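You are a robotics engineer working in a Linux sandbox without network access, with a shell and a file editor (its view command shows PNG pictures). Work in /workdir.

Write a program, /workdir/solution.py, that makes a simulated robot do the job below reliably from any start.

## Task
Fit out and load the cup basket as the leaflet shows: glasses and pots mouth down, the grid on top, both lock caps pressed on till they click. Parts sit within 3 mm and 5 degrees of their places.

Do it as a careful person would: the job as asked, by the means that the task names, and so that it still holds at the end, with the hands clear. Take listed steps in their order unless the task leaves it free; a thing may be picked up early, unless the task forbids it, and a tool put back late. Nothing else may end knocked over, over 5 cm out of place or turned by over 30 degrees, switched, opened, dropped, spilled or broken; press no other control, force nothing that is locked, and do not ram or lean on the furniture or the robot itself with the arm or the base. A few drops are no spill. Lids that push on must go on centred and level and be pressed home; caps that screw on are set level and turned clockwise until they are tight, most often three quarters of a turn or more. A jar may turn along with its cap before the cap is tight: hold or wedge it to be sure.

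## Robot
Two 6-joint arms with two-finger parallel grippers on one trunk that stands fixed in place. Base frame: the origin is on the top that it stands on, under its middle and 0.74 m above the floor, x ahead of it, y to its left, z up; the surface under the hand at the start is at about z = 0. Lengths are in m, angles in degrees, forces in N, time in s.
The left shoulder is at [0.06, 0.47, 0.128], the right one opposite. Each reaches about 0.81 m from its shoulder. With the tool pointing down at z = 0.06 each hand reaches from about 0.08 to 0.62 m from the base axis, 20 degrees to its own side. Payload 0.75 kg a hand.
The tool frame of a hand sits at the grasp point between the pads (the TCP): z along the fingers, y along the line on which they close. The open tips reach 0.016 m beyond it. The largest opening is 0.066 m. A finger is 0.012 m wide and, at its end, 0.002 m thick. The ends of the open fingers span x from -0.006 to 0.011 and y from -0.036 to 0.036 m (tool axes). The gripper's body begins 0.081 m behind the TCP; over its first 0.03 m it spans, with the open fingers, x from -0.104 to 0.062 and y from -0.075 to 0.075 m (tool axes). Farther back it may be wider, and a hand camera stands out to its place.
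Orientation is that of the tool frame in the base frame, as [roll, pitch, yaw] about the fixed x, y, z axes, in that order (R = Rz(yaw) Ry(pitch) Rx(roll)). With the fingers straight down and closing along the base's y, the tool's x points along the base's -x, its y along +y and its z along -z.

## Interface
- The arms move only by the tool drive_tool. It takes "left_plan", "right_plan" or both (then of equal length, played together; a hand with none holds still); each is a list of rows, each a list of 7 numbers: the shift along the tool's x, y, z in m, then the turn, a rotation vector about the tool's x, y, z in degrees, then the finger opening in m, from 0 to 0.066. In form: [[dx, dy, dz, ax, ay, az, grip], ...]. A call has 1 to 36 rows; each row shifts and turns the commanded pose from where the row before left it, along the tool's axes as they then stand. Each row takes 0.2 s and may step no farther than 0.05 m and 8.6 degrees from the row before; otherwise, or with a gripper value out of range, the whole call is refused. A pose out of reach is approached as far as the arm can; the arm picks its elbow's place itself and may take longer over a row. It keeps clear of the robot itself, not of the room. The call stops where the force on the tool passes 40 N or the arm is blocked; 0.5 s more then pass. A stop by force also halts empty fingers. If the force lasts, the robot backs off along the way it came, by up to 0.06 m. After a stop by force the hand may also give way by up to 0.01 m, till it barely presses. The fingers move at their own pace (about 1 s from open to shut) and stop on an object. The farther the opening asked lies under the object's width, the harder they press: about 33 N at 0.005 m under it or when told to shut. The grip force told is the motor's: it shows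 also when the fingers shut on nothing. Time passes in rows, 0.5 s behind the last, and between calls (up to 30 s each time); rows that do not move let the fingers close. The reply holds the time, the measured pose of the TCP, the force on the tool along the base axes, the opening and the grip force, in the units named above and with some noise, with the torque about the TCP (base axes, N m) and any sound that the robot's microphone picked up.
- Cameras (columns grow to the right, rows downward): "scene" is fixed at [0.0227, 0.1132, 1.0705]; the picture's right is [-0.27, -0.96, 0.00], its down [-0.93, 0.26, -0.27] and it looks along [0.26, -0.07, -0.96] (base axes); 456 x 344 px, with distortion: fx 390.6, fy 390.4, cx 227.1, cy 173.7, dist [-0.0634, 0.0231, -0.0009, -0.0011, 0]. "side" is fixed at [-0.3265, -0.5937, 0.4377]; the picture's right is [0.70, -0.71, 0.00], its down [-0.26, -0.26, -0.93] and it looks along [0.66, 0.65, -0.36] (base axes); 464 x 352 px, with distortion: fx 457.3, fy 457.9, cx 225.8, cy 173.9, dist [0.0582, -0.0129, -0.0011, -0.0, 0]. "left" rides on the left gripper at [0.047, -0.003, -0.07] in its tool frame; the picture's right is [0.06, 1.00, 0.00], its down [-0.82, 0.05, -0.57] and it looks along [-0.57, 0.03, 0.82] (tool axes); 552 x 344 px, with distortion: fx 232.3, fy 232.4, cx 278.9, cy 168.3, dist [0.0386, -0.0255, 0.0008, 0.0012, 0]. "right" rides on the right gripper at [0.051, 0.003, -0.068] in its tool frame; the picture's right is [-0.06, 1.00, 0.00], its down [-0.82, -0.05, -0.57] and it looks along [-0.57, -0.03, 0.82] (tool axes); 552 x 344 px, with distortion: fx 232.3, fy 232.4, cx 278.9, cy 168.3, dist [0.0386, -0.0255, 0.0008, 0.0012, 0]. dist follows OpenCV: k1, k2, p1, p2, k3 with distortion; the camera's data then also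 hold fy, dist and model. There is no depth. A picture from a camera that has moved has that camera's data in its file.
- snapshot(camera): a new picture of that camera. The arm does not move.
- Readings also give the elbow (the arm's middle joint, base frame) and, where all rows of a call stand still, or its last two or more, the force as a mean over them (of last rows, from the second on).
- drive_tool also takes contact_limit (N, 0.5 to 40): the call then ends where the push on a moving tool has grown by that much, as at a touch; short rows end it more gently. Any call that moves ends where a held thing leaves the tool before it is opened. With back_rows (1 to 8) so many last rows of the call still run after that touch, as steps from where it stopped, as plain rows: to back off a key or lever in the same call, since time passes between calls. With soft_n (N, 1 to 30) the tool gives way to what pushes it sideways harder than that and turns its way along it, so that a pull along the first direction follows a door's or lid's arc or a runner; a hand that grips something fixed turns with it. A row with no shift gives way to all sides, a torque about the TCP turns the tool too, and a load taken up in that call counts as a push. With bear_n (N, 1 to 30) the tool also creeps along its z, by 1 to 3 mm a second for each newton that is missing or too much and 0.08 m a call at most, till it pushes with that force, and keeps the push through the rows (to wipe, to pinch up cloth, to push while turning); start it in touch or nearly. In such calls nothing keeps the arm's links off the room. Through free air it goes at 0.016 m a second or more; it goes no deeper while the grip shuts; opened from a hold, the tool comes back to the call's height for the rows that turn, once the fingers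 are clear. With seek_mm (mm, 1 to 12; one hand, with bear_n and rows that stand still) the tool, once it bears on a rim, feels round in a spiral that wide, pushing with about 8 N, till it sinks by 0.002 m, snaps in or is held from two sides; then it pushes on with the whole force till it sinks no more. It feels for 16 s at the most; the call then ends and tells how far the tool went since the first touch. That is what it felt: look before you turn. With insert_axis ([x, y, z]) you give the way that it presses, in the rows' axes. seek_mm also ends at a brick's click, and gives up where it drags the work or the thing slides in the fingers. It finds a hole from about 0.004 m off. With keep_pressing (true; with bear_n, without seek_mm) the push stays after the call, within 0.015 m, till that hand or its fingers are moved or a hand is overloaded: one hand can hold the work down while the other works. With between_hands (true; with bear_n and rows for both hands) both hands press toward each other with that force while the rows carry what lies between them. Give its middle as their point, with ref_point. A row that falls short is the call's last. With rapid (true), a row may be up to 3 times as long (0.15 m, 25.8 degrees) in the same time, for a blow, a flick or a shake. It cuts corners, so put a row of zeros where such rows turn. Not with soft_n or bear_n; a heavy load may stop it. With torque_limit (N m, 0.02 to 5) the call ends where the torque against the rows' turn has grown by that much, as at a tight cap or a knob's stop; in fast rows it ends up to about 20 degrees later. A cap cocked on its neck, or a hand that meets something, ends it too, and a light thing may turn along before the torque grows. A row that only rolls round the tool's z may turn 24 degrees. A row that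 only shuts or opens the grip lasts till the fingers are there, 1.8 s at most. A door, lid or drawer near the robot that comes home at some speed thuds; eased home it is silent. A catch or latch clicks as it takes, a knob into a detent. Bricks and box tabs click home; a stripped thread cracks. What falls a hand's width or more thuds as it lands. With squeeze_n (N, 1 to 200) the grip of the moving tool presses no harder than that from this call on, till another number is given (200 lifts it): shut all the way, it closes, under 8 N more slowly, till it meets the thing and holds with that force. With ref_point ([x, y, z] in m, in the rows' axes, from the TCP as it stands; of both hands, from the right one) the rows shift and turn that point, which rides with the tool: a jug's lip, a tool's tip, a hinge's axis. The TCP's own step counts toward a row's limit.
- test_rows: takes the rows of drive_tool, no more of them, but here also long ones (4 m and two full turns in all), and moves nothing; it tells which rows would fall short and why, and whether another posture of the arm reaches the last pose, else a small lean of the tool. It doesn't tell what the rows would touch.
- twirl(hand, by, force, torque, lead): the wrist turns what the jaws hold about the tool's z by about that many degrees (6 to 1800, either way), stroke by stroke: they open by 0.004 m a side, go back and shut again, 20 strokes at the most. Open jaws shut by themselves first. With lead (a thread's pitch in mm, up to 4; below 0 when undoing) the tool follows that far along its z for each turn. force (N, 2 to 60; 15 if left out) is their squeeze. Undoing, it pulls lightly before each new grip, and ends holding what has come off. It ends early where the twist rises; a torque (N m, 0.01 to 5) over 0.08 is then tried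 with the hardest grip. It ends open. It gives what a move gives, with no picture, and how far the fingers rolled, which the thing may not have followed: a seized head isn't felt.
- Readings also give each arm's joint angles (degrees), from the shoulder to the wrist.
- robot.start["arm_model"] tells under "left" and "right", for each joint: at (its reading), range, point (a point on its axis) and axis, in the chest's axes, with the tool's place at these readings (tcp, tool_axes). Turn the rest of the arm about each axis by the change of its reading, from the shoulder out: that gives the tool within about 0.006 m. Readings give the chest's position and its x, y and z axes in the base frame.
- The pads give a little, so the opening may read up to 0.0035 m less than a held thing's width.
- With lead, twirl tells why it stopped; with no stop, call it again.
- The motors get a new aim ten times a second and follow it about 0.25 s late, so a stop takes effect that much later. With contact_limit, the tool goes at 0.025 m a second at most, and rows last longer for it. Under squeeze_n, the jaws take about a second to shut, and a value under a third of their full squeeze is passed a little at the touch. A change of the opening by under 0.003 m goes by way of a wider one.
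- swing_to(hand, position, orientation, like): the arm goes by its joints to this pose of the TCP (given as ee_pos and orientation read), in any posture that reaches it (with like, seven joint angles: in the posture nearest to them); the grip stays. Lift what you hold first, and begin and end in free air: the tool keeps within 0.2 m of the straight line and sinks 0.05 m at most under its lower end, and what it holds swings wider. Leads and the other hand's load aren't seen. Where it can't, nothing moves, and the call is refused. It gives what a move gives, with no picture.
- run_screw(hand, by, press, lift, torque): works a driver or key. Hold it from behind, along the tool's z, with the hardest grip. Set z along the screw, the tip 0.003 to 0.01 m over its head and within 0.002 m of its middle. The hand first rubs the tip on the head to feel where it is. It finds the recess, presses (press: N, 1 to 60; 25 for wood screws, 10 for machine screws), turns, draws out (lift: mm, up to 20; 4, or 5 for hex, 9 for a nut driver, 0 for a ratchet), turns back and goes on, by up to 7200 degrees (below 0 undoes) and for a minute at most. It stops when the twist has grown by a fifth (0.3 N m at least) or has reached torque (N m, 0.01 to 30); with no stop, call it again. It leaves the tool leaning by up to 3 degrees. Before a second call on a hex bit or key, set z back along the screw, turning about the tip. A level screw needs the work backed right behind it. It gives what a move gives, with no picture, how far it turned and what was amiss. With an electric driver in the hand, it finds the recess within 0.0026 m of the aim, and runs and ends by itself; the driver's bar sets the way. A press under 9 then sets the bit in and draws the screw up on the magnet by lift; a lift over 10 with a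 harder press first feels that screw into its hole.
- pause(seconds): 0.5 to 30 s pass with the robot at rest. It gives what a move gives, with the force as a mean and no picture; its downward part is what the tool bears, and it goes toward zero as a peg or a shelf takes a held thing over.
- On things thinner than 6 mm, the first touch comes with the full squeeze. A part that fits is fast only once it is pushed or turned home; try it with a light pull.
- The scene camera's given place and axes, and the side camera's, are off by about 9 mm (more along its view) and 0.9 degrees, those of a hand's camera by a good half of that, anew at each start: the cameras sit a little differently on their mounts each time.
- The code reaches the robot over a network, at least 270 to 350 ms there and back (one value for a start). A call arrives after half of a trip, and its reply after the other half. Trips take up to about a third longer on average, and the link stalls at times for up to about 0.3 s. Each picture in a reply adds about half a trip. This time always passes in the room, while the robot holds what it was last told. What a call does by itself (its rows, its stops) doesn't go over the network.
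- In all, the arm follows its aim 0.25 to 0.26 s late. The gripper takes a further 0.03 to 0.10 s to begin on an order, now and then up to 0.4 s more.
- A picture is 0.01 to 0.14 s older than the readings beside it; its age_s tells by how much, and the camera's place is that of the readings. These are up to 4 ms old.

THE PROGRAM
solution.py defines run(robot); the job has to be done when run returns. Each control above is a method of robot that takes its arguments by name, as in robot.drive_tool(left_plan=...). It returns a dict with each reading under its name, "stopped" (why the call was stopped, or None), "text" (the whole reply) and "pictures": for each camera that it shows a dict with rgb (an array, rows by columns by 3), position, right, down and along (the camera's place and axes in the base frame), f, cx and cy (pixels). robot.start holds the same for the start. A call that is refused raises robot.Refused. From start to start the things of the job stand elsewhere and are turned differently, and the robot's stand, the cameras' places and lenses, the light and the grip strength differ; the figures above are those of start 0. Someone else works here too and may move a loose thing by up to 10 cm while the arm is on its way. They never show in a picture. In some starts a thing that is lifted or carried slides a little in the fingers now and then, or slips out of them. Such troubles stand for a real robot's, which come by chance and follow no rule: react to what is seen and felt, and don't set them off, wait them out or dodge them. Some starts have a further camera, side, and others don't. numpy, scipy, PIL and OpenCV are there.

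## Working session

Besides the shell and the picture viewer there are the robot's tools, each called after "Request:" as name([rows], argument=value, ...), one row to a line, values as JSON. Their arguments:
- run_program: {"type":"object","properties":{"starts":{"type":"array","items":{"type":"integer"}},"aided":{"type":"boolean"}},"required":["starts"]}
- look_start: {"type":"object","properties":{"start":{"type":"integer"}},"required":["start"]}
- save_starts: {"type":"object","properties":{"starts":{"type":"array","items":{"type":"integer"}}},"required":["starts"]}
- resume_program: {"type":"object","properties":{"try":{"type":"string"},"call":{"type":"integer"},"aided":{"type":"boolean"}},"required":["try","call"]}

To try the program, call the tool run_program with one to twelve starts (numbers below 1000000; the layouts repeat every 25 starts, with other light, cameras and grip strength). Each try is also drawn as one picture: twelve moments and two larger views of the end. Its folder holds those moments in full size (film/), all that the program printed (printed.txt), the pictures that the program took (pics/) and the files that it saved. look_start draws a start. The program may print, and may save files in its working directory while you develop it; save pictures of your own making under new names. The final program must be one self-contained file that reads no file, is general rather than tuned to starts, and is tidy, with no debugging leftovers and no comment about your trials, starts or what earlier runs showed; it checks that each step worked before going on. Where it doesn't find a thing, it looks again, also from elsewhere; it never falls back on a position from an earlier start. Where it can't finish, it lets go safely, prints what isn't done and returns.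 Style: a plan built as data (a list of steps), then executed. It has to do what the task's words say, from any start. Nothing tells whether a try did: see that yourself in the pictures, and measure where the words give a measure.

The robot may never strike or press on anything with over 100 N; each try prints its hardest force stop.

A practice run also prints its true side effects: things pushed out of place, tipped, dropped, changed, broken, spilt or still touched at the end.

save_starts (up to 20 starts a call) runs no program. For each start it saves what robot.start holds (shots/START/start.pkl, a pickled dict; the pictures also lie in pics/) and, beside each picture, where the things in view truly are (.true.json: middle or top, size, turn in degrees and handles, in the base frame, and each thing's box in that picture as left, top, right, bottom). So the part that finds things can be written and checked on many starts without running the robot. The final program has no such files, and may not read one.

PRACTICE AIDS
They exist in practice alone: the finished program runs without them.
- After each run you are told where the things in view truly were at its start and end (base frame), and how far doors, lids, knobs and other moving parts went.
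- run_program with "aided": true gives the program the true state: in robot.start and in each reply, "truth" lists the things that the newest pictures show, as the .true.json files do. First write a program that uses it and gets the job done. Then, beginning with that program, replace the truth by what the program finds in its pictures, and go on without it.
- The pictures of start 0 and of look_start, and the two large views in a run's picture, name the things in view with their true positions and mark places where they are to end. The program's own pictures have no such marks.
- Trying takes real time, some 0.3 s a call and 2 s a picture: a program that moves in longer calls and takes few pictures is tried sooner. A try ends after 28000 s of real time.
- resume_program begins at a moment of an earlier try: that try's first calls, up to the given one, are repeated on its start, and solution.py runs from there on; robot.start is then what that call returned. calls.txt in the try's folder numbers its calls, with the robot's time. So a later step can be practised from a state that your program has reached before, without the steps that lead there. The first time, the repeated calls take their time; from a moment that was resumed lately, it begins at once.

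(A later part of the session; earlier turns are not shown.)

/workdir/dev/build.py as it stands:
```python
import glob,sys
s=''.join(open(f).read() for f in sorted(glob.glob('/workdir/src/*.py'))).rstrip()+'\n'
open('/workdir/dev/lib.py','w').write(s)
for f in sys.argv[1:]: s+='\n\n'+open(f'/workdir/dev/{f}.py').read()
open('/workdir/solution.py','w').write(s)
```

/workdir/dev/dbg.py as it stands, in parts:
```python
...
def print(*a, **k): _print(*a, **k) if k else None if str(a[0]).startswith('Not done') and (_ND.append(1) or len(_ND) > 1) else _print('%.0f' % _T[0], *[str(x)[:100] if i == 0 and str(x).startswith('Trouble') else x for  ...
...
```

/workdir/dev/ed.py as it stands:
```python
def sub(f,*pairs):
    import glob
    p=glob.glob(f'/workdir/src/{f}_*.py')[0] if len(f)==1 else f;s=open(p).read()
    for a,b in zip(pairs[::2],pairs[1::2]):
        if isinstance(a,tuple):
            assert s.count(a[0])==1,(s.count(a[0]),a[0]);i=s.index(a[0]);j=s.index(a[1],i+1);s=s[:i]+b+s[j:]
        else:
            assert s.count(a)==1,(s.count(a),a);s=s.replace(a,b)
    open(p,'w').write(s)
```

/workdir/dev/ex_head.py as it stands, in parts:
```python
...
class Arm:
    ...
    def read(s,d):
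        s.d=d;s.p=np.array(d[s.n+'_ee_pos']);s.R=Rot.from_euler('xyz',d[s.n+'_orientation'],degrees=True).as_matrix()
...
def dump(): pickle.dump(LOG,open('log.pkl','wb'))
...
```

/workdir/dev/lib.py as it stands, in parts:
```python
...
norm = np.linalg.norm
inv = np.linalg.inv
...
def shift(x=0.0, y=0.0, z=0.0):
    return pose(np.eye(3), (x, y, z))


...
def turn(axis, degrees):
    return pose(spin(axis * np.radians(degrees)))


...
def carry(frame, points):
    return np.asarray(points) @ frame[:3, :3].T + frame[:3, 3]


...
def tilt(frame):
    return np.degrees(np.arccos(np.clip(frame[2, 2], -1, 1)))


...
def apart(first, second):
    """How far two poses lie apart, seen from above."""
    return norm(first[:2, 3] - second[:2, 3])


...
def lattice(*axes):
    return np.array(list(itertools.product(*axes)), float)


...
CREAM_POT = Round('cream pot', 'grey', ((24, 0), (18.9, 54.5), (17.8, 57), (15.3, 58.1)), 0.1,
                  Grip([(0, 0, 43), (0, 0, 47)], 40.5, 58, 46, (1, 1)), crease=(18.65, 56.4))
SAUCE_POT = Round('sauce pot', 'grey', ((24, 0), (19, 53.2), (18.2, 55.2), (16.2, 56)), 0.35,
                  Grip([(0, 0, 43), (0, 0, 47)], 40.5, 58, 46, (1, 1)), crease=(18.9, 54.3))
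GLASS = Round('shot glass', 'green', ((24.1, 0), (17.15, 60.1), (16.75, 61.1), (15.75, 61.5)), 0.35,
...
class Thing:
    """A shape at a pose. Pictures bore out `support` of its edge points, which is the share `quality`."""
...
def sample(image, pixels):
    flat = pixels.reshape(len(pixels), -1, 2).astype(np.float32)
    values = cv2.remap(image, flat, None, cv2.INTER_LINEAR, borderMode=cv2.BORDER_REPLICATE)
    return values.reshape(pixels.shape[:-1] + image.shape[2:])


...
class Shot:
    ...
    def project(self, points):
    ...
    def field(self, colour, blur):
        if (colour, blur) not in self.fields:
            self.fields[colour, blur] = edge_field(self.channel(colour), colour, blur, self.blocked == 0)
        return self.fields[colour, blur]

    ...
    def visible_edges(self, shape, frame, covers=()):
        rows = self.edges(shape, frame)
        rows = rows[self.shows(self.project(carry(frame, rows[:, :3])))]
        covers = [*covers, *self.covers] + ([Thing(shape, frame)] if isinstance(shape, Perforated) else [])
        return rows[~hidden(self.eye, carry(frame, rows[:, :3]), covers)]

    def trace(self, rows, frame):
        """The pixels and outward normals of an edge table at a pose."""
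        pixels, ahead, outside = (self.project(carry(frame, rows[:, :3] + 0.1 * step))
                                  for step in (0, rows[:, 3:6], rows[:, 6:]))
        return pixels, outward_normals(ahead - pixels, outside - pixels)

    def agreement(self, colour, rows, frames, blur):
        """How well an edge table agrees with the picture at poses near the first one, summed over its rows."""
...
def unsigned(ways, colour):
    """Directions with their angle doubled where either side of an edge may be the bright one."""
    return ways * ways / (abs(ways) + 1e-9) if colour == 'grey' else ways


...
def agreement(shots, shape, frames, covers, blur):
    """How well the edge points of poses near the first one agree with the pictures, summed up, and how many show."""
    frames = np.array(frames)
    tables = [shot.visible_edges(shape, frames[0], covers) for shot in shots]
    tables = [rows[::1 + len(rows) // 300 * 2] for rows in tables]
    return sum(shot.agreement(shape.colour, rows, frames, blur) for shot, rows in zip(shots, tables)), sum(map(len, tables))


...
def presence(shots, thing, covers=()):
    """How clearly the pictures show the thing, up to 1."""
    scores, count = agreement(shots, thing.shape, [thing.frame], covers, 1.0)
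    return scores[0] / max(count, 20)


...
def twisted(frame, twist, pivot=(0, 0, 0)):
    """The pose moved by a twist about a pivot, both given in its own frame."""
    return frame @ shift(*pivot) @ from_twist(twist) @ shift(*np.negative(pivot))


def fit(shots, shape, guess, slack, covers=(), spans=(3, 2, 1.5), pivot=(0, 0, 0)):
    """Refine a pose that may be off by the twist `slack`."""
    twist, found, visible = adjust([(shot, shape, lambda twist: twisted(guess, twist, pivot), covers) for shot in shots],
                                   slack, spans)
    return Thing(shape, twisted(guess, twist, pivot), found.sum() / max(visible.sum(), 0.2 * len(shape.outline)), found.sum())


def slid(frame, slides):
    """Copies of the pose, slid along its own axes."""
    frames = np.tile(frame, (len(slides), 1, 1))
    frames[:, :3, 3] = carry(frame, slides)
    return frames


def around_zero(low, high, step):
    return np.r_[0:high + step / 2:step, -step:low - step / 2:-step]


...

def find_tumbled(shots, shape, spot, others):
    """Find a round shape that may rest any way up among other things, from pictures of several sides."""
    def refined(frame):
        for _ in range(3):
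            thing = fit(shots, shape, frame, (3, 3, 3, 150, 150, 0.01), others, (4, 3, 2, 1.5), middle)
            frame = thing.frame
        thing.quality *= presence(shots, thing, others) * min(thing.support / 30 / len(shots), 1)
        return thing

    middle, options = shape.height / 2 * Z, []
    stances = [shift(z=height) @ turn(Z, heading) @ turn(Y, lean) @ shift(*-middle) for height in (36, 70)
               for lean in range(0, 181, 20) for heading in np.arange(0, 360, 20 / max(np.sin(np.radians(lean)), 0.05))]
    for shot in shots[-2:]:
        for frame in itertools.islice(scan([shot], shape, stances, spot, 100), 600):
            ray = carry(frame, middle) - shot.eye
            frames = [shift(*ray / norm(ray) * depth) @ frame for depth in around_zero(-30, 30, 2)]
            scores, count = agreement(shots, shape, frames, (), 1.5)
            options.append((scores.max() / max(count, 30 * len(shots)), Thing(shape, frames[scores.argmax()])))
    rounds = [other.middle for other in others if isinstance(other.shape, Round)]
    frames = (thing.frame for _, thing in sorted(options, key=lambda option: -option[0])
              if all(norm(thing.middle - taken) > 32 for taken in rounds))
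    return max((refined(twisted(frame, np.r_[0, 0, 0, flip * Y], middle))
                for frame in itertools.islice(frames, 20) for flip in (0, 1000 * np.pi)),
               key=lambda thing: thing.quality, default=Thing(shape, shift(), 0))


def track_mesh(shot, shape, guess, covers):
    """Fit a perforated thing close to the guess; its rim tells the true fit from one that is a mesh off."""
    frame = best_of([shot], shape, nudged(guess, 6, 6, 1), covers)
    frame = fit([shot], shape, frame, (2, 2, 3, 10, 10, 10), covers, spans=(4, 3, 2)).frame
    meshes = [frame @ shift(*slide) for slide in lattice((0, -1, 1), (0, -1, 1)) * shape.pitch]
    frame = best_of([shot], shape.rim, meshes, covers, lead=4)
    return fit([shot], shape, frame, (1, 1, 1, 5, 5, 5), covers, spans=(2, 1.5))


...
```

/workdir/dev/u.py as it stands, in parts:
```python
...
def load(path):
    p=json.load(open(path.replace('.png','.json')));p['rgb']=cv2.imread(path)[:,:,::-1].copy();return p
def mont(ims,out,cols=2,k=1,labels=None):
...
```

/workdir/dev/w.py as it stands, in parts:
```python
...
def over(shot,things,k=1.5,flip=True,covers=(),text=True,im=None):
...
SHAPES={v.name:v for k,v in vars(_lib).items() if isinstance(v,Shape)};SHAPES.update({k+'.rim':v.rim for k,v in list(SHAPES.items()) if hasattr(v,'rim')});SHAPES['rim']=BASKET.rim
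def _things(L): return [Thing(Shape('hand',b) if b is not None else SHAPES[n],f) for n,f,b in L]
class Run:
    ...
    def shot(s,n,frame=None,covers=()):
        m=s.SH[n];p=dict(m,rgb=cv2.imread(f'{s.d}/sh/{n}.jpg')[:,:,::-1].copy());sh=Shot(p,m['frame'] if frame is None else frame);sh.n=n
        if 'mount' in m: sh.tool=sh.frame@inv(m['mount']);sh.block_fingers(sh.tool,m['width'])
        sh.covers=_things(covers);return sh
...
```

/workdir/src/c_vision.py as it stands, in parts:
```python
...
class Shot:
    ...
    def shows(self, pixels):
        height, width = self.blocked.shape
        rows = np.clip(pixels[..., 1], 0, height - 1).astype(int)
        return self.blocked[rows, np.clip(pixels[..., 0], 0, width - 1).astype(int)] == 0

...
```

Request:
run_program(starts=[100,101,102,103,105,106], aided=true)

```text
start 100: the program ran to its end; ended at 2607 s after 1184 calls; force stops 0; side effects: none; picture: runs/034_start100/film.png
truly, at the start (base frame, m): 
truly, at the end (base frame, m): cup basket middle [0.294, 0.062, 0.048], turned 75.0 degrees; long divider middle [0.326, 0.055, 0.03], turned -105.0 degrees; cross divider middle [0.286, 0.03, 0.03], turned -15.0 degrees; long divider middle [0.264, 0.071, 0.03], turned -105.0 degrees; cross divider middle [0.303, 0.095, 0.03], turned -15.0 degrees; shot glass middle [0.249, 0.144, 0.038], turned -175.0 degrees; shot glass middle [0.232, 0.08, 0.038], turned 54.0 degrees; shot glass middle [0.216, 0.013, 0.038], turned 143.0 degrees; sauce pot middle [0.277, -0.003, 0.035], turned -92.0 degrees; sauce pot middle [0.312, 0.129, 0.035], turned 74.0 degrees; sauce pot middle [0.295, 0.062, 0.035], turned 74.0 degrees; cream pot middle [0.339, -0.019, 0.036], turned -171.0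 degrees; cream pot middle [0.356, 0.046, 0.036], turned 14.0 degrees; cream pot middle [0.374, 0.113, 0.036], turned 126.0 degrees; cover grid middle [0.294, 0.062, 0.091], turned -105.0 degrees; lock cap middle [0.266, -0.047, 0.091], turned 137.0 degrees
454 Trouble: test drop cream pot.
1035 Trouble: no cream pot is found.
1301 Trouble: test drop sauce pot.
1447 Trouble: no sauce pot is found.
1648 Trouble: test drop shot glass.
1776 Trouble: something is in the way of the right hand.
1830 Trouble: the place of the shot glass is out of reach.
2043 Trouble: test drop shot glass.
2143 Trouble: no shot glass is found.
2300 Trouble: a cream pot does not sit right, a cream pot does not sit right.
2482 Trouble: test drop lock cap.
2606 end t=2606 cpu=465 shots=416

start 101: the program ran to its end; ended at 1769 s after 742 calls; force stops 0; side effects: none; picture: runs/034_start101/film.png
truly, at the start (base frame, m): 
truly, at the end (base frame, m): 
233 slide [-0. 30.]
522 Trouble: test drop cream pot.
1114 Trouble: no cream pot is found.
1345 Trouble: test drop sauce pot.
1465 Trouble: something is in the way of the right hand.
1558 Trouble: something is in the way of the right hand.
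1610 Trouble: something is in the way of the right hand.
1626 slide [-9.  4.]
1678 slide [-6. -0.]
1710 slide [-5. -1.]
1769 Not done: the sauce pot at x = 0, y = 0 mm in the basket.
1769 end t=1769 cpu=367 shots=277

start 102: the program ran to its end; ended at 1163 s after 504 calls; force stops 0; side effects: none; picture: runs/034_start102/film.png
truly, at the start (base frame, m): 
truly, at the end (base frame, m): 
200 slide [-50.  60.]
351 slide [ 38. -51.]
504 Trouble: test drop cream pot.
1060 Trouble: no cream pot is found.
1118 Trouble: the cream pot or its place is out of reach.
1153 Trouble: the cream pot or its place is out of reach.
1154 Trouble: the cream pot or its place is out of reach.
1156 Trouble: the cream pot or its place is out of reach.
1163 Not done: the cream pot at x = 68, y = 64 mm in the basket.
1163 end t=1163 cpu=248 shots=205

start 103: the program ran to its end; ended at 1983 s after 838 calls; force stops 0; side effects: none; picture: runs/034_start103/film.png
truly, at the start (base frame, m): 
truly, at the end (base frame, m): 
513 Trouble: test drop cream pot.
1097 Trouble: no cream pot is found.
1276 slide [ -9. -18.]
1312 slide [-19. -10.]
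1368 Trouble: test drop sauce pot.
1519 Trouble: no sauce pot is found.
1597 Trouble: no sauce pot is found.
1674 Trouble: no sauce pot is found.
1749 Trouble: no sauce pot is found.
1823 Trouble: no sauce pot is found.
1898 Trouble: no sauce pot is found.
1983 Not done: the sauce pot at x = 68, y = 0 mm in the basket.
1983 end t=1983 cpu=444 shots=317

start 105: the program ran to its end; ended at 2577 s after 1151 calls; force stops 0; side effects: none; picture: runs/034_start105/film.png
truly, at the start (base frame, m): 
truly, at the end (base frame, m): cup basket middle [0.297, 0.025, 0.048], turned -93.0 degrees; long divider middle [0.329, 0.023, 0.03], turned 87.0 degrees; cross divider middle [0.295, -0.009, 0.03], turned 176.0 degrees; long divider middle [0.266, 0.027, 0.03], turned 87.0 degrees; cross divider middle [0.299, 0.06, 0.03], turned 177.0 degrees; shot glass middle [0.234, 0.029, 0.038], turned 24.0 degrees; shot glass middle [0.237, 0.096, 0.038], turned -31.0 degrees; shot glass middle [0.23, -0.039, 0.038], turned -98.0 degrees; sauce pot middle [0.301, 0.092, 0.035], turned 61.0 degrees; sauce pot middle [0.297, 0.025, 0.035], turned 8.0 degrees; sauce pot middle [0.295, -0.043, 0.035], turned -88.0 degrees; cream pot middle [0.362, 0.021, 0.036], turned 87.0 degrees; cream pot middle [0.365, 0.089, 0.036], turned 67.0 degrees; cream pot middle [0.358, -0.047, 0.036], turned -123.0 degrees; cover grid middle [0.298, 0.025, 0.091], turned 87.0 degrees; lock cap middle [0.291, -0.087, 0.091], turned 19.0 degrees
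473 Trouble: test drop cream pot.
1024 Trouble: no cream pot is found.
1181 Trouble: the right arm has no free way.
1294 Trouble: test drop sauce pot.
1443 Trouble: no sauce pot is found.
1564 Trouble: the sauce pot is not where it was.
1803 Trouble: test drop shot glass.
2035 Trouble: test drop shot glass.
2122 Trouble: no shot glass is found.
2292 Trouble: a shot glass does not sit right.
2442 Trouble: test drop lock cap.
2576 end t=2576 cpu=462 shots=413

start 106: the program ran to its end; ended at 1930 s after 782 calls; force stops 0; side effects: none; picture: runs/034_start106/film.png
truly, at the start (base frame, m): 
truly, at the end (base frame, m): 
482 Trouble: test drop cream pot.
1065 Trouble: no cream pot is found.
1321 Trouble: test drop sauce pot.
1462 Trouble: no sauce pot is found.
1542 Trouble: no sauce pot is found.
1618 Trouble: no sauce pot is found.
1694 Trouble: no sauce pot is found.
1769 Trouble: no sauce pot is found.
1845 Trouble: no sauce pot is found.
1929 Not done: the sauce pot at x = 68, y = 0 mm in the basket.
1929 end t=1929 cpu=439 shots=303
```

```bash
cd /workdir; for s in 100 101 102 103 105 106; do echo == $s; grep -h "TUMBLED\|DROP\|TROUBLE\|RELAY" runs/034_start$s/log.txt | grep -v "test drop" | cut -c1-130 | sed 's/\[[0-9]*, [0-9, ]*\]//' | head -24; done
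```

```text
== 100
 452 DROP cream pot [88.7 48.3 76. ]
 500 TUMBLED #337 cream pot  q 0.49 [60.9 69.7 41.7] tilt 49
 538 TROUBLE a cream pot is not made out in its place
1035 TROUBLE no cream pot is found
1095 TUMBLED #673 cream pot  q 0.49 [61.  69.6 41.7] tilt 49
1138 RELAY right [110.   0.   2.]
1299 DROP sauce pot [23.8 28.6 84.8]
1348 TUMBLED #754 sauce pot  q 0.28 [-58.7 -66.4  36.5] tilt 78
1394 TROUBLE a sauce pot is not made out in its place
1447 TROUBLE no sauce pot is found
1497 TUMBLED #810 sauce pot  q 0.45 [33.8 58.5 72.8] tilt 39
1543 RELAY left [110.   0.   2.]
1646 DROP shot glass [-52.6 -64.8  75.2]
1696 TUMBLED #863 shot glass  q 0.65 [-72.6 -66.5  39.5] tilt 61
1738 TROUBLE a shot glass is not made out in its place
1776 TROUBLE something is in the way of the right hand
1794 TUMBLED #909 shot glass  q 0.62 [-70.6 -64.5  41.6] tilt 54
1830 TROUBLE the place of the shot glass is out of reach
1842 RELAY right [ 379.2 -223.6    1. ]
1883 RELAY left [110.   0.   2.]
2041 DROP shot glass [ 39.1 -64.5  94.2]
2096 TUMBLED #1025 shot glass  q 0.47 [ 70.6 -61.8  42. ] tilt 53
2143 TROUBLE a shot glass is not made out in its place
2143 TROUBLE no shot glass is found
== 101
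 520 DROP cream pot [66.  45.4 94.1]
 568 TUMBLED #360 cream pot  q 0.62 [65.9 67.8 42.1] tilt 30
 608 TROUBLE a cream pot is not made out in its place
1114 TROUBLE no cream pot is found
1176 TUMBLED #600 cream pot  q 0.62 [65.9 67.8 41.9] tilt 30
1343 DROP sauce pot [16.3 21.9 79.2]
1391 TUMBLED #681 sauce pot  q 0.45 [14.6 21.1 79.3] tilt 1
1430 TROUBLE a sauce pot is not made out in its place
1465 TROUBLE something is in the way of the right hand
1480 TUMBLED #709 sauce pot  q 0.27 [45.7 41.8 80.6] tilt 129
1480 RELAY right [ 518.5 -394.9    0.3]
1507 TROUBLE the sauce pot is not made out in the fingers
1558 TROUBLE something is in the way of the right hand
1574 TUMBLED #745 sauce pot  q 0.35 [-48.3  77.5  20. ] tilt 54
1610 TROUBLE something is in the way of the right hand
1626 TUMBLED #768 sauce pot  q 0.33 [ 0.6  1.2 32.4] tilt 87
1748 RELAY right [ 518.5 -394.9    0.3]
== 102
 502 DROP cream pot [79.5 75.8 89.1]
 548 TUMBLED #318 cream pot  q 0.79 [56.3 57.2 41.9] tilt 50
 586 TROUBLE a cream pot is not made out in its place
 695 TROUBLE the right hand has no view of [ 632. -138.   30.]
 695 TROUBLE the right hand has no view of [ 632. -138.   30.]
1060 TROUBLE no cream pot is found
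1118 TUMBLED #536 cream pot  q 0.79 [56.3 57.2 41.9] tilt 50
1118 TROUBLE the cream pot or its place is out of reach
1153 TROUBLE the cream pot or its place is out of reach
1154 TROUBLE the cream pot or its place is out of reach
1156 TROUBLE the cream pot or its place is out of reach
== 103
 466 RELAY right [ 200. -120.    2.]
 511 DROP cream pot [50.3 37.4 78.5]
 564 TUMBLED #322 cream pot  q 0.82 [46.7 44.9 66.5] tilt 0
 608 TROUBLE a cream pot is not made out in its place
1097 TROUBLE no cream pot is found
1161 TUMBLED #525 cream pot  q 0.81 [46.7 45.  66.5] tilt 0
1366 DROP sauce pot [-29.2 -18.4  76.1]
1414 TUMBLED #615 sauce pot  q 0.30 [ 73.3 -76.1  31. ] tilt 95
1459 TROUBLE a sauce pot is not made out in its place
1519 TROUBLE no sauce pot is found
1568 TUMBLED #678 sauce pot  q 0.24 [ 75.8 -55.2  30.4] tilt 54
1597 TROUBLE a sauce pot is not made out in its place
1597 TROUBLE no sauce pot is found
1645 TUMBLED #705 sauce pot  q 0.26 [ 73.  -76.1  31.3] tilt 95
1674 TROUBLE a sauce pot is not made out in its place
1674 TROUBLE no sauce pot is found
1722 TUMBLED #732 sauce pot  q 0.29 [ 73.1 -76.4  31.3] tilt 96
1749 TROUBLE a sauce pot is not made out in its place
1749 TROUBLE no sauce pot is found
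1796 TUMBLED #759 sauce pot  q 0.29 [ 73.1 -76.5  31.3] tilt 96
1823 TROUBLE a sauce pot is not made out in its place
1823 TROUBLE no sauce pot is found
1870 TUMBLED #786 sauce pot  q 0.31 [ 73.4 -75.6  30.6] tilt 92
1898 TROUBLE a sauce pot is not made out in its place
== 105
 471 DROP cream pot [72.5 52.  78.1]
 519 TUMBLED #304 cream pot  q 0.49 [71.  65.8 42.9] tilt 54
 562 TROUBLE a cream pot is not made out in its place
 915 TROUBLE the right hand has no view of [ 560. -150.   30.]
 915 TROUBLE the right hand has no view of [ 560. -150.   30.]
1024 TROUBLE no cream pot is found
1084 TUMBLED #543 cream pot  q 0.49 [71.  65.8 43. ] tilt 53
1130 RELAY right [110.  60.   2.]
1181 TROUBLE the right arm has no free way
1293 DROP sauce pot [-16.3 -34.3  84.6]
1342 TUMBLED #622 sauce pot  q 0.38 [-67.5 -65.   43.4] tilt 50
1391 TROUBLE a sauce pot is not made out in its place
1443 TROUBLE no sauce pot is found
1493 TUMBLED #700 sauce pot  q 0.37 [-67.7 -60.2  39.7] tilt 117
1540 RELAY left [ 120.2 -109.8   25.9]
1564 TROUBLE the sauce pot is not where it was
1615 TUMBLED #738 sauce pot  q 0.26 [ 63.6 -59.4  39.2] tilt 80
1675 RELAY right [110.  60.   2.]
1801 DROP shot glass [-47.8 -75.   92.2]
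1851 TUMBLED #833 shot glass  q 0.65 [-70.4 -57.9  41.9] tilt 54
1893 TROUBLE a shot glass does not sit right
2033 DROP shot glass [ 49.9 -37.2  93.9]
2084 TUMBLED #939 shot glass  q 0.55 [ 62.6 -69.4  43.5] tilt 48
2122 TROUBLE a shot glass is not made out in its place
== 106
 480 DROP cream pot [57.4 47.1 92.1]
 529 TUMBLED #310 cream pot  q 0.64 [64.2 62.8 45.3] tilt 61
 567 TROUBLE a cream pot is not made out in its place
1065 TROUBLE no cream pot is found
1125 TUMBLED #515 cream pot  q 0.63 [64.2 62.8 45.3] tilt 61
1170 RELAY right [170. -30.   2.]
1320 DROP sauce pot [ 22.4 -28.   76.5]
1369 TUMBLED #591 sauce pot  q 0.19 [-57.7 -68.9  39.2] tilt 93
1414 TROUBLE a sauce pot is not made out in its place
1462 TROUBLE no sauce pot is found
1513 TUMBLED #648 sauce pot  q 0.21 [ 70.8 -73.   44.1] tilt 122
1542 TROUBLE a sauce pot is not made out in its place
1542 TROUBLE no sauce pot is found
1590 TUMBLED #675 sauce pot  q 0.23 [-58.4 -69.3  40.8] tilt 89
1618 TROUBLE a sauce pot is not made out in its place
1618 TROUBLE no sauce pot is found
1666 TUMBLED #702 sauce pot  q 0.22 [-57.2 -69.3  35.4] tilt 83
1694 TROUBLE a sauce pot is not made out in its place
1694 TROUBLE no sauce pot is found
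1742 TUMBLED #729 sauce pot  q 0.19 [-57.5 -69.2  37.6] tilt 91
1769 TROUBLE a sauce pot is not made out in its place
1769 TROUBLE no sauce pot is found
1818 TUMBLED #756 sauce pot  q 0.22 [-57.1 -69.1  37.1] tilt 84
1845 TROUBLE a sauce pot is not made out in its place
```

```bash
cd /workdir && cat > dev/r4.py <<'E'
from w import *
from w import _things
def case(run,i):
    R=Run(run);F=R.F[i];return [R.shot(n,f) for n,f in F['shots']],SHAPES[F['shape']],_things(F['others']),F
def bcrop(s,b,things=(),k=1.7,h=100,covers=()):
    im=over(s,list(things),k,flip=False,text=False,covers=covers);c=(s.project(carry(b,40*Z))*k).astype(int);H=int(h*k)
    im=cv2.copyMakeBorder(im,H,H,H,H,0);return im[c[1]:c[1]+2*H,c[0]:c[0]+2*H][::-1,::-1].copy()
if __name__=='__main__':
  ims=[]
  for run,i in (('034_start100',754),('034_start103',615),('034_start105',622),('034_start106',591)):
    shots,shape,others,F=case(run,i)
    ims+=[bcrop(s,others[0].frame,[Thing(shape,F['frame'])],covers=others) for s in (shots[0],shots[1],shots[-2],shots[-1])]
  mont(ims,'v/a.png',4)
E
./py dev/r4.py
```

```text
(no output)
```

View /workdir/v/a.png

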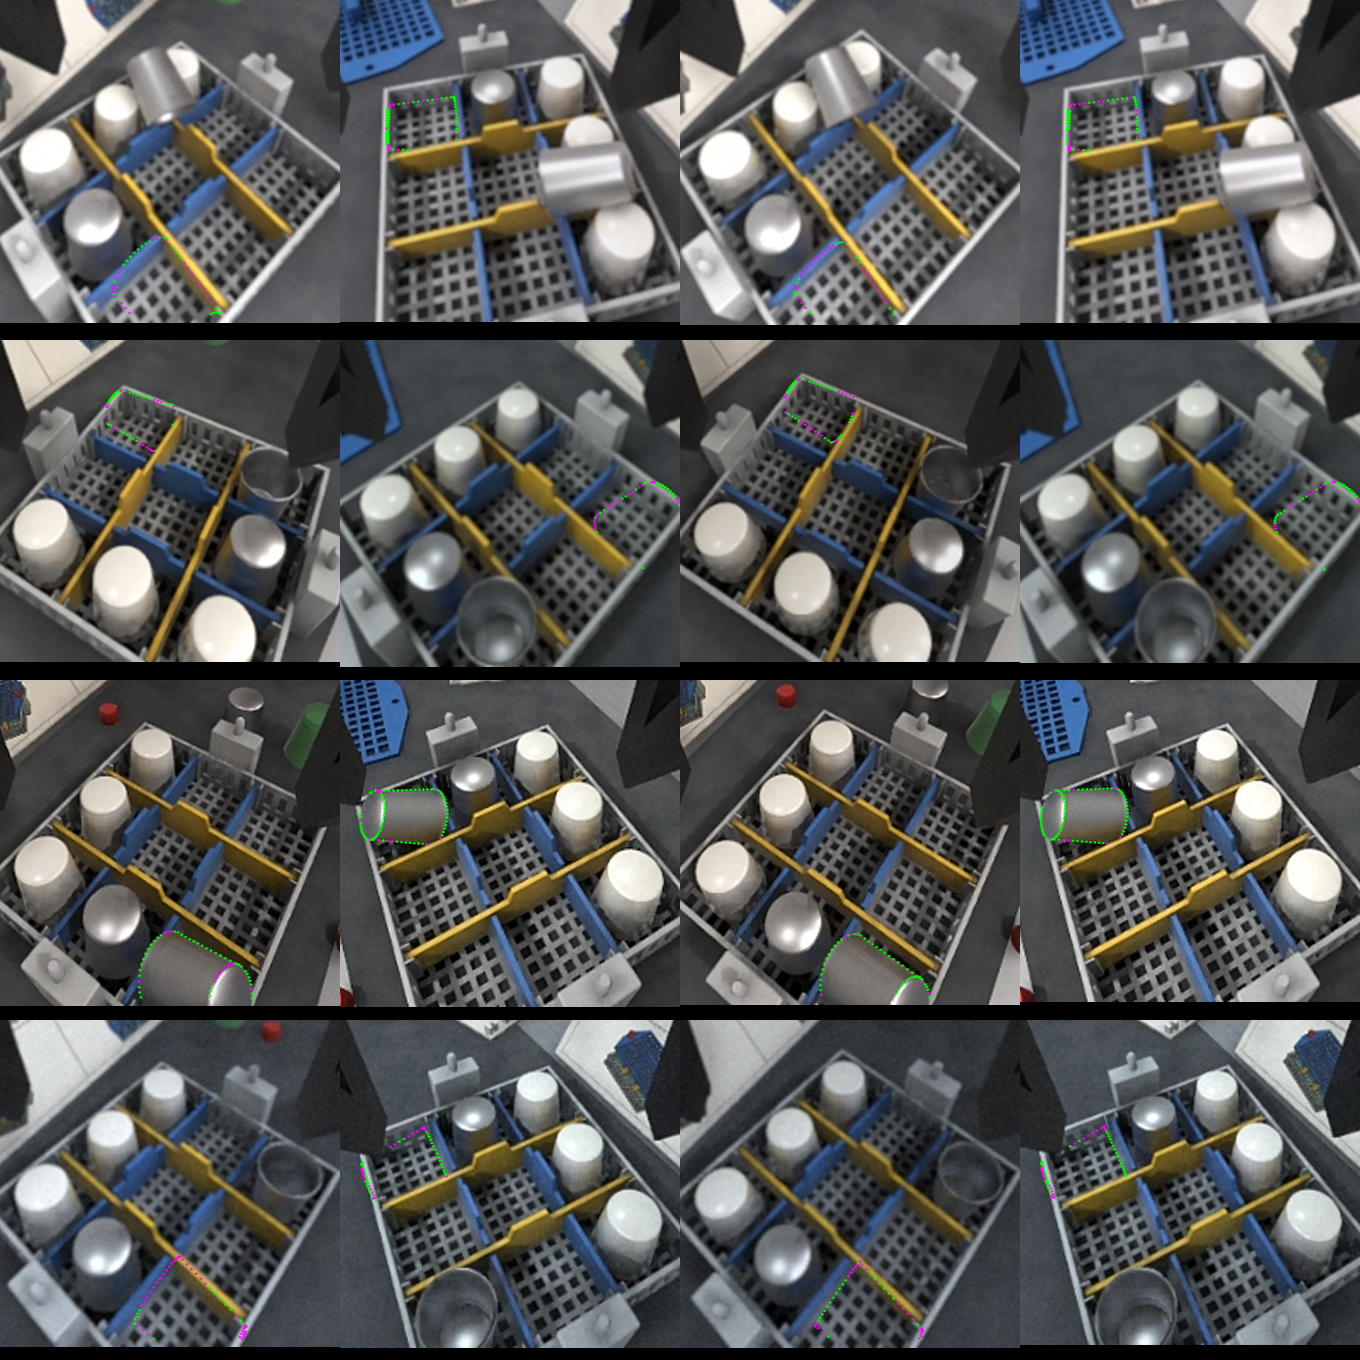

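```bash
cd /workdir && cat > dev/e1.py <<'E'
from ed import sub
sub('c',("def find_tumbled(","def track_mesh("),'''def clear_places(shots, things, places):
    """Which of the places are empty, as the edges of the things show through them."""
    sums, counts = np.zeros((2, len(places)))
    for shot, thing in itertools.product(shots, things):
        rows = shot.visible_edges(thing.shape, thing.frame, [other for other in things if other is not thing])
        if len(rows):
            pixels, normals = shot.trace(rows, thing.frame)
            seen = sample(shot.field(thing.shape.colour, 1.0), pixels) @ (1, -1j)
            rays, spots = carry(thing.frame, rows[:, :3]) - shot.eye, places - shot.eye
            along = spots @ rays.T / norm(rays, axis=1)
            behind = (along < norm(rays, axis=1) + 10) & (along > np.sqrt((spots ** 2).sum(1) - 16 ** 2)[:, None])
            sums += behind @ (seen * unsigned(normals @ (1, 1j), thing.shape.colour)).real
            counts += behind.sum(1)
    return sums / (counts + 12) > 0.15


def find_tumbled(shots, shape, things):
    """Find a round shape that rests any way up in the first of the things, from pictures of several sides."""
    def refined(frame):
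        for _ in range(3):
            thing = fit(shots, shape, frame, (3, 3, 3, 150, 150, 0.01), things, (4, 3, 2, 1.5), middle)
            frame = thing.frame
        thing.quality *= presence(shots, thing, things) * min(thing.support / 25 / len(shots), 1)
        return thing

    def possible(places):
        for other in things:
            if isinstance(other.shape, Round):
                places = places[norm(places - other.middle, axis=1) > 38]
        return places[~clear_places(shots, things, places)]

    middle, block, options = shape.height / 2 * Z, lattice(*[around_zero(-17.5, 17.5, 3.5)] * 3), []
    attitudes = [turn(Z, heading) @ turn(Y, lean) @ shift(*-middle) for lean in range(0, 181, 18)
                 for heading in np.arange(0, 360, 20 / max(np.sin(np.radians(lean)), 0.05))]
    for centre in lattice(around_zero(-77, 77, 38.5), around_zero(-77, 77, 38.5), (42, 80)):
        places = possible(carry(things[0].frame, centre + block))
        for attitude in attitudes if len(places) else ():
            frames = slid(shift(), places) @ attitude
            scores, count = agreement(shots, shape, frames, (), 1.5)
            options.append((scores.max() / max(count, 30 * len(shots)), frames[scores.argmax()]))
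    fits = [refined(twisted(frame, np.r_[0, 0, 0, flip * Y], middle))
            for _, frame in sorted(options, key=lambda option: -option[0])[:16] for flip in (0, 1000 * np.pi)]
    return max((thing for thing in fits if len(possible(thing.middle[None]))), key=lambda thing: thing.quality, default=None)


''')
sub('b',"crease=(18.65, 56.4))","crease=(18.65, 56.4), bore=22)","crease=(18.9, 54.3))","crease=(18.9, 54.3), bore=22)")
E
./py dev/e1.py && python3 dev/build.py dbg t6 && cat > dev/r5.py <<'E'
from r4 import *
import lib
src=open('dev/lib.py').read();i=src.index('def clear_places');j=src.index('def find_tumbled')
exec(src[i:j].replace('clear_places','cp').replace('return sums / (counts + 12) > 0.15','return sums,counts'))
ims=[]
for run,i in (('034_start100',754),('034_start103',615),('034_start105',622),('034_start106',591),('034_start100',863),('034_start105',939)):
    shots,shape,others,F=case(run,i);b=others[0].frame;others=[t for t in others if apart(t.frame,b)<120]
    t=time.time()
    for z in (34,44,70,90):
        P=lattice(range(-96,97,4),range(-96,97,4),(z,));s,c=cp(shots,others,carry(b,P));v=(s/(c+12)).reshape(49,49)
        im=cv2.applyColorMap(np.clip(v*500,0,255).astype(np.uint8),cv2.COLORMAP_VIRIDIS)[:,:,::-1].copy();im[v<.15]//=2;im[v<.15,0]+=100;im[v<.08,0]=255
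        ims.append(cv2.resize(im[::-1,::-1].transpose(1,0,2)[:,::-1],None,fx=3,fy=3,interpolation=0))
    print(time.time()-t,np.median(v),cp(shots,others,Thing(shape,F['frame']).middle[None]))
mont(ims,'v/a.png',8)
E
./py dev/r5.py
```

```text
0.6980962753295898 0.6730712156072387 (array([129.34]), array([184.]))
0.5848519802093506 0.643881067930248 (array([86.57]), array([128.]))
0.5942904949188232 0.6969346292812 (array([1.04]), array([141.]))
0.6054761409759521 0.679162131322907 (array([146.97]), array([198.]))
0.6541929244995117 0.6651240475095748 (array([2.94]), array([104.]))
0.7861592769622803 0.6701514877397635 (array([8.97]), array([168.]))
```

View /workdir/v/a.png

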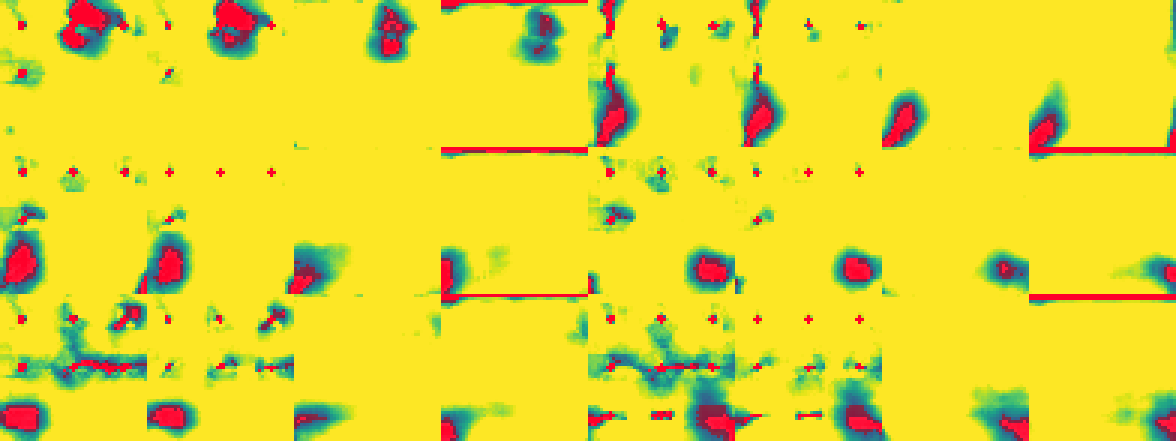

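```bash
cd /workdir && sed -i 's|return sums / (counts + 12) > 0.15|return sums / (counts + 12) > 0.25|' src/c_vision.py && cat > dev/e1.py <<'E'
from ed import sub
sub('c',("def clear_places(","    middle, block, options"),'''def sight_lines(shot, things):
    """The lines from the camera to the edge points of the things, and how clearly each point shows."""
    lines, clarity = [np.zeros((0, 3))], [np.zeros(0)]
    for thing in things:
        colour = thing.shape.colour
        rows = shot.visible_edges(thing.shape, thing.frame, [other for other in things if other is not thing])
        if len(rows):
            pixels, normals = shot.trace(rows, thing.frame)
            lines.append(carry(thing.frame, rows[:, :3]) - shot.eye)
            clarity.append((sample(shot.field(colour, 1.0), pixels) @ (1, -1j) * unsigned(normals @ (1, 1j), colour)).real)
    return np.vstack(lines), np.concatenate(clarity)


def find_tumbled(shots, shape, things):
    """Find a round shape that rests any way up in the first of the things, from pictures of several sides."""
    def possible(places):
        """The places that are not taken, and through which the known edges do not show."""
        for other in things:
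            if isinstance(other.shape, Round):
                places = places[norm(places - other.middle, axis=1) > 38]
        sums, counts = np.zeros((2, len(places)))
        for eye, lines, clarity in sights:
            along = (places - eye) @ lines.T / norm(lines, axis=1)
            behind = (along < norm(lines, axis=1) + 10) & (along ** 2 > norm(places - eye, axis=1)[:, None] ** 2 - 16 ** 2)
            sums, counts = sums + behind @ clarity, counts + behind.sum(1)
        return places[sums < 0.25 * counts + 2]

    def refined(frame):
        for _ in range(3):
            thing = fit(shots, shape, frame, (3, 3, 3, 150, 150, 0.01), things, (4, 3, 2, 1.5), middle)
            frame = thing.frame
        thing.quality *= presence(shots, thing, things) * min(thing.support / 25 / len(shots), 1)
        return thing

    sights = [(shot.eye, *sight_lines(shot, things)) for shot in shots]
''')
E
./py dev/e1.py && python3 dev/build.py dbg t6 && cat > dev/r6.py <<'E'
from r4 import *
C=[(100,337),(100,754),(100,863),(100,1025),(101,360),(101,681),(101,709),(101,745),(101,768),(102,318),(103,322),(103,615),(105,304),(105,622),(105,833),(105,939),(106,310),(106,591)]
C=C[int(sys.argv[1])::2];ims=[]
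for run,i in C:
    shots,shape,others,F=case(f'034_start{run}',i);b=others[0].frame
    t=time.time();th=find_tumbled(shots,shape,others)
    if th is None: print(run,i,None);continue
    print(run,i,shape.name,'%.0fs q %.2f'%(time.time()-t,th.quality),carry(inv(b),th.middle),'%.0f'%tilt(th.frame),'| was %.2f'%F['q'],carry(inv(b),Thing(shape,F['frame']).middle),'%.0f'%tilt(F['frame']),flush=True)
    for s in shots[:2]: ims.append(cv2.putText(bcrop(s,shift(*th.middle-40*Z),[th],2.6,42,others),f'{run} {i}',(2,12),0,.4,(255,255,0)))
    pickle.dump(th.frame,open(f'dev/tumb_{run}_{i}.pkl','wb'))
pickle.dump(ims,open(f'dev/r6_{sys.argv[1]}.pkl','wb'))
E
(./py dev/r6.py 0 > /tmp/a0 2>&1 & ./py dev/r6.py 1 > /tmp/a1 2>&1; wait); cat /tmp/a0 /tmp/a1; ./py -c "
from w import *
mont([i for k in (0,1) for i in pickle.load(open(f'dev/r6_{k}.pkl','rb'))],'v/a.png',6)"
```

```text
100 337 cream pot 24s q 0.49 [60.95 69.67 41.71] 49 | was 0.49 [60.95 69.68 41.73] 49
100 863 shot glass 17s q 0.62 [-72.44 -66.27  39.51] 60 | was 0.65 [-72.56 -66.49  39.48] 61
101 360 cream pot 23s q 0.62 [65.87 67.81 42.02] 30 | was 0.62 [65.87 67.79 42.05] 30
101 709 sauce pot 16s q 0.43 [ 2.81  1.5  32.08] 81 | was 0.27 [45.66 41.78 80.59] 129
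101 768 sauce pot 15s q 0.44 [-0.75  2.23 31.42] 82 | was 0.33 [ 0.55  1.2  32.41] 87
103 322 cream pot 24s q 0.82 [46.7  44.94 66.46] 0 | was 0.82 [46.7  44.95 66.46] 0
105 304 cream pot 23s q 0.50 [71.04 65.76 42.93] 54 | was 0.49 [71.04 65.79 42.92] 54
105 833 shot glass 19s q 0.60 [-70.32 -57.85  41.95] 53 | was 0.65 [-70.43 -57.88  41.9 ] 54
106 310 cream pot 24s q 0.64 [64.18 62.79 45.31] 61 | was 0.64 [64.2  62.79 45.31] 61
100 754 sauce pot 18s q 0.35 [32.61 51.62 68.41] 67 | was 0.28 [-58.72 -66.38  36.49] 78
100 1025 shot glass 19s q 0.45 [ 70.65 -61.84  41.54] 54 | was 0.47 [ 70.62 -61.82  42.02] 53
101 681 sauce pot 20s q 0.46 [14.58 21.13 79.32] 1 | was 0.45 [14.57 21.13 79.34] 1
101 745 sauce pot 15s q 0.42 [ 1.24  2.07 32.11] 82 | was 0.35 [-48.3   77.49  19.98] 54
102 318 cream pot 22s q 0.78 [56.24 57.2  41.92] 50 | was 0.79 [56.25 57.18 41.91] 50
103 615 sauce pot 19s q 0.36 [-60.64 -56.53  34.01] 179 | was 0.30 [ 73.3  -76.15  30.98] 95
105 622 sauce pot 20s q 0.38 [-67.54 -65.02  43.6 ] 50 | was 0.38 [-67.52 -65.03  43.45] 50
105 939 shot glass 20s q 0.55 [ 62.52 -69.37  43.44] 48 | was 0.55 [ 62.64 -69.38  43.49] 48
106 591 sauce pot 20s q 0.35 [ 65.56 -65.99  33.98] 180 | was 0.19 [-57.71 -68.94  39.23] 93
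```

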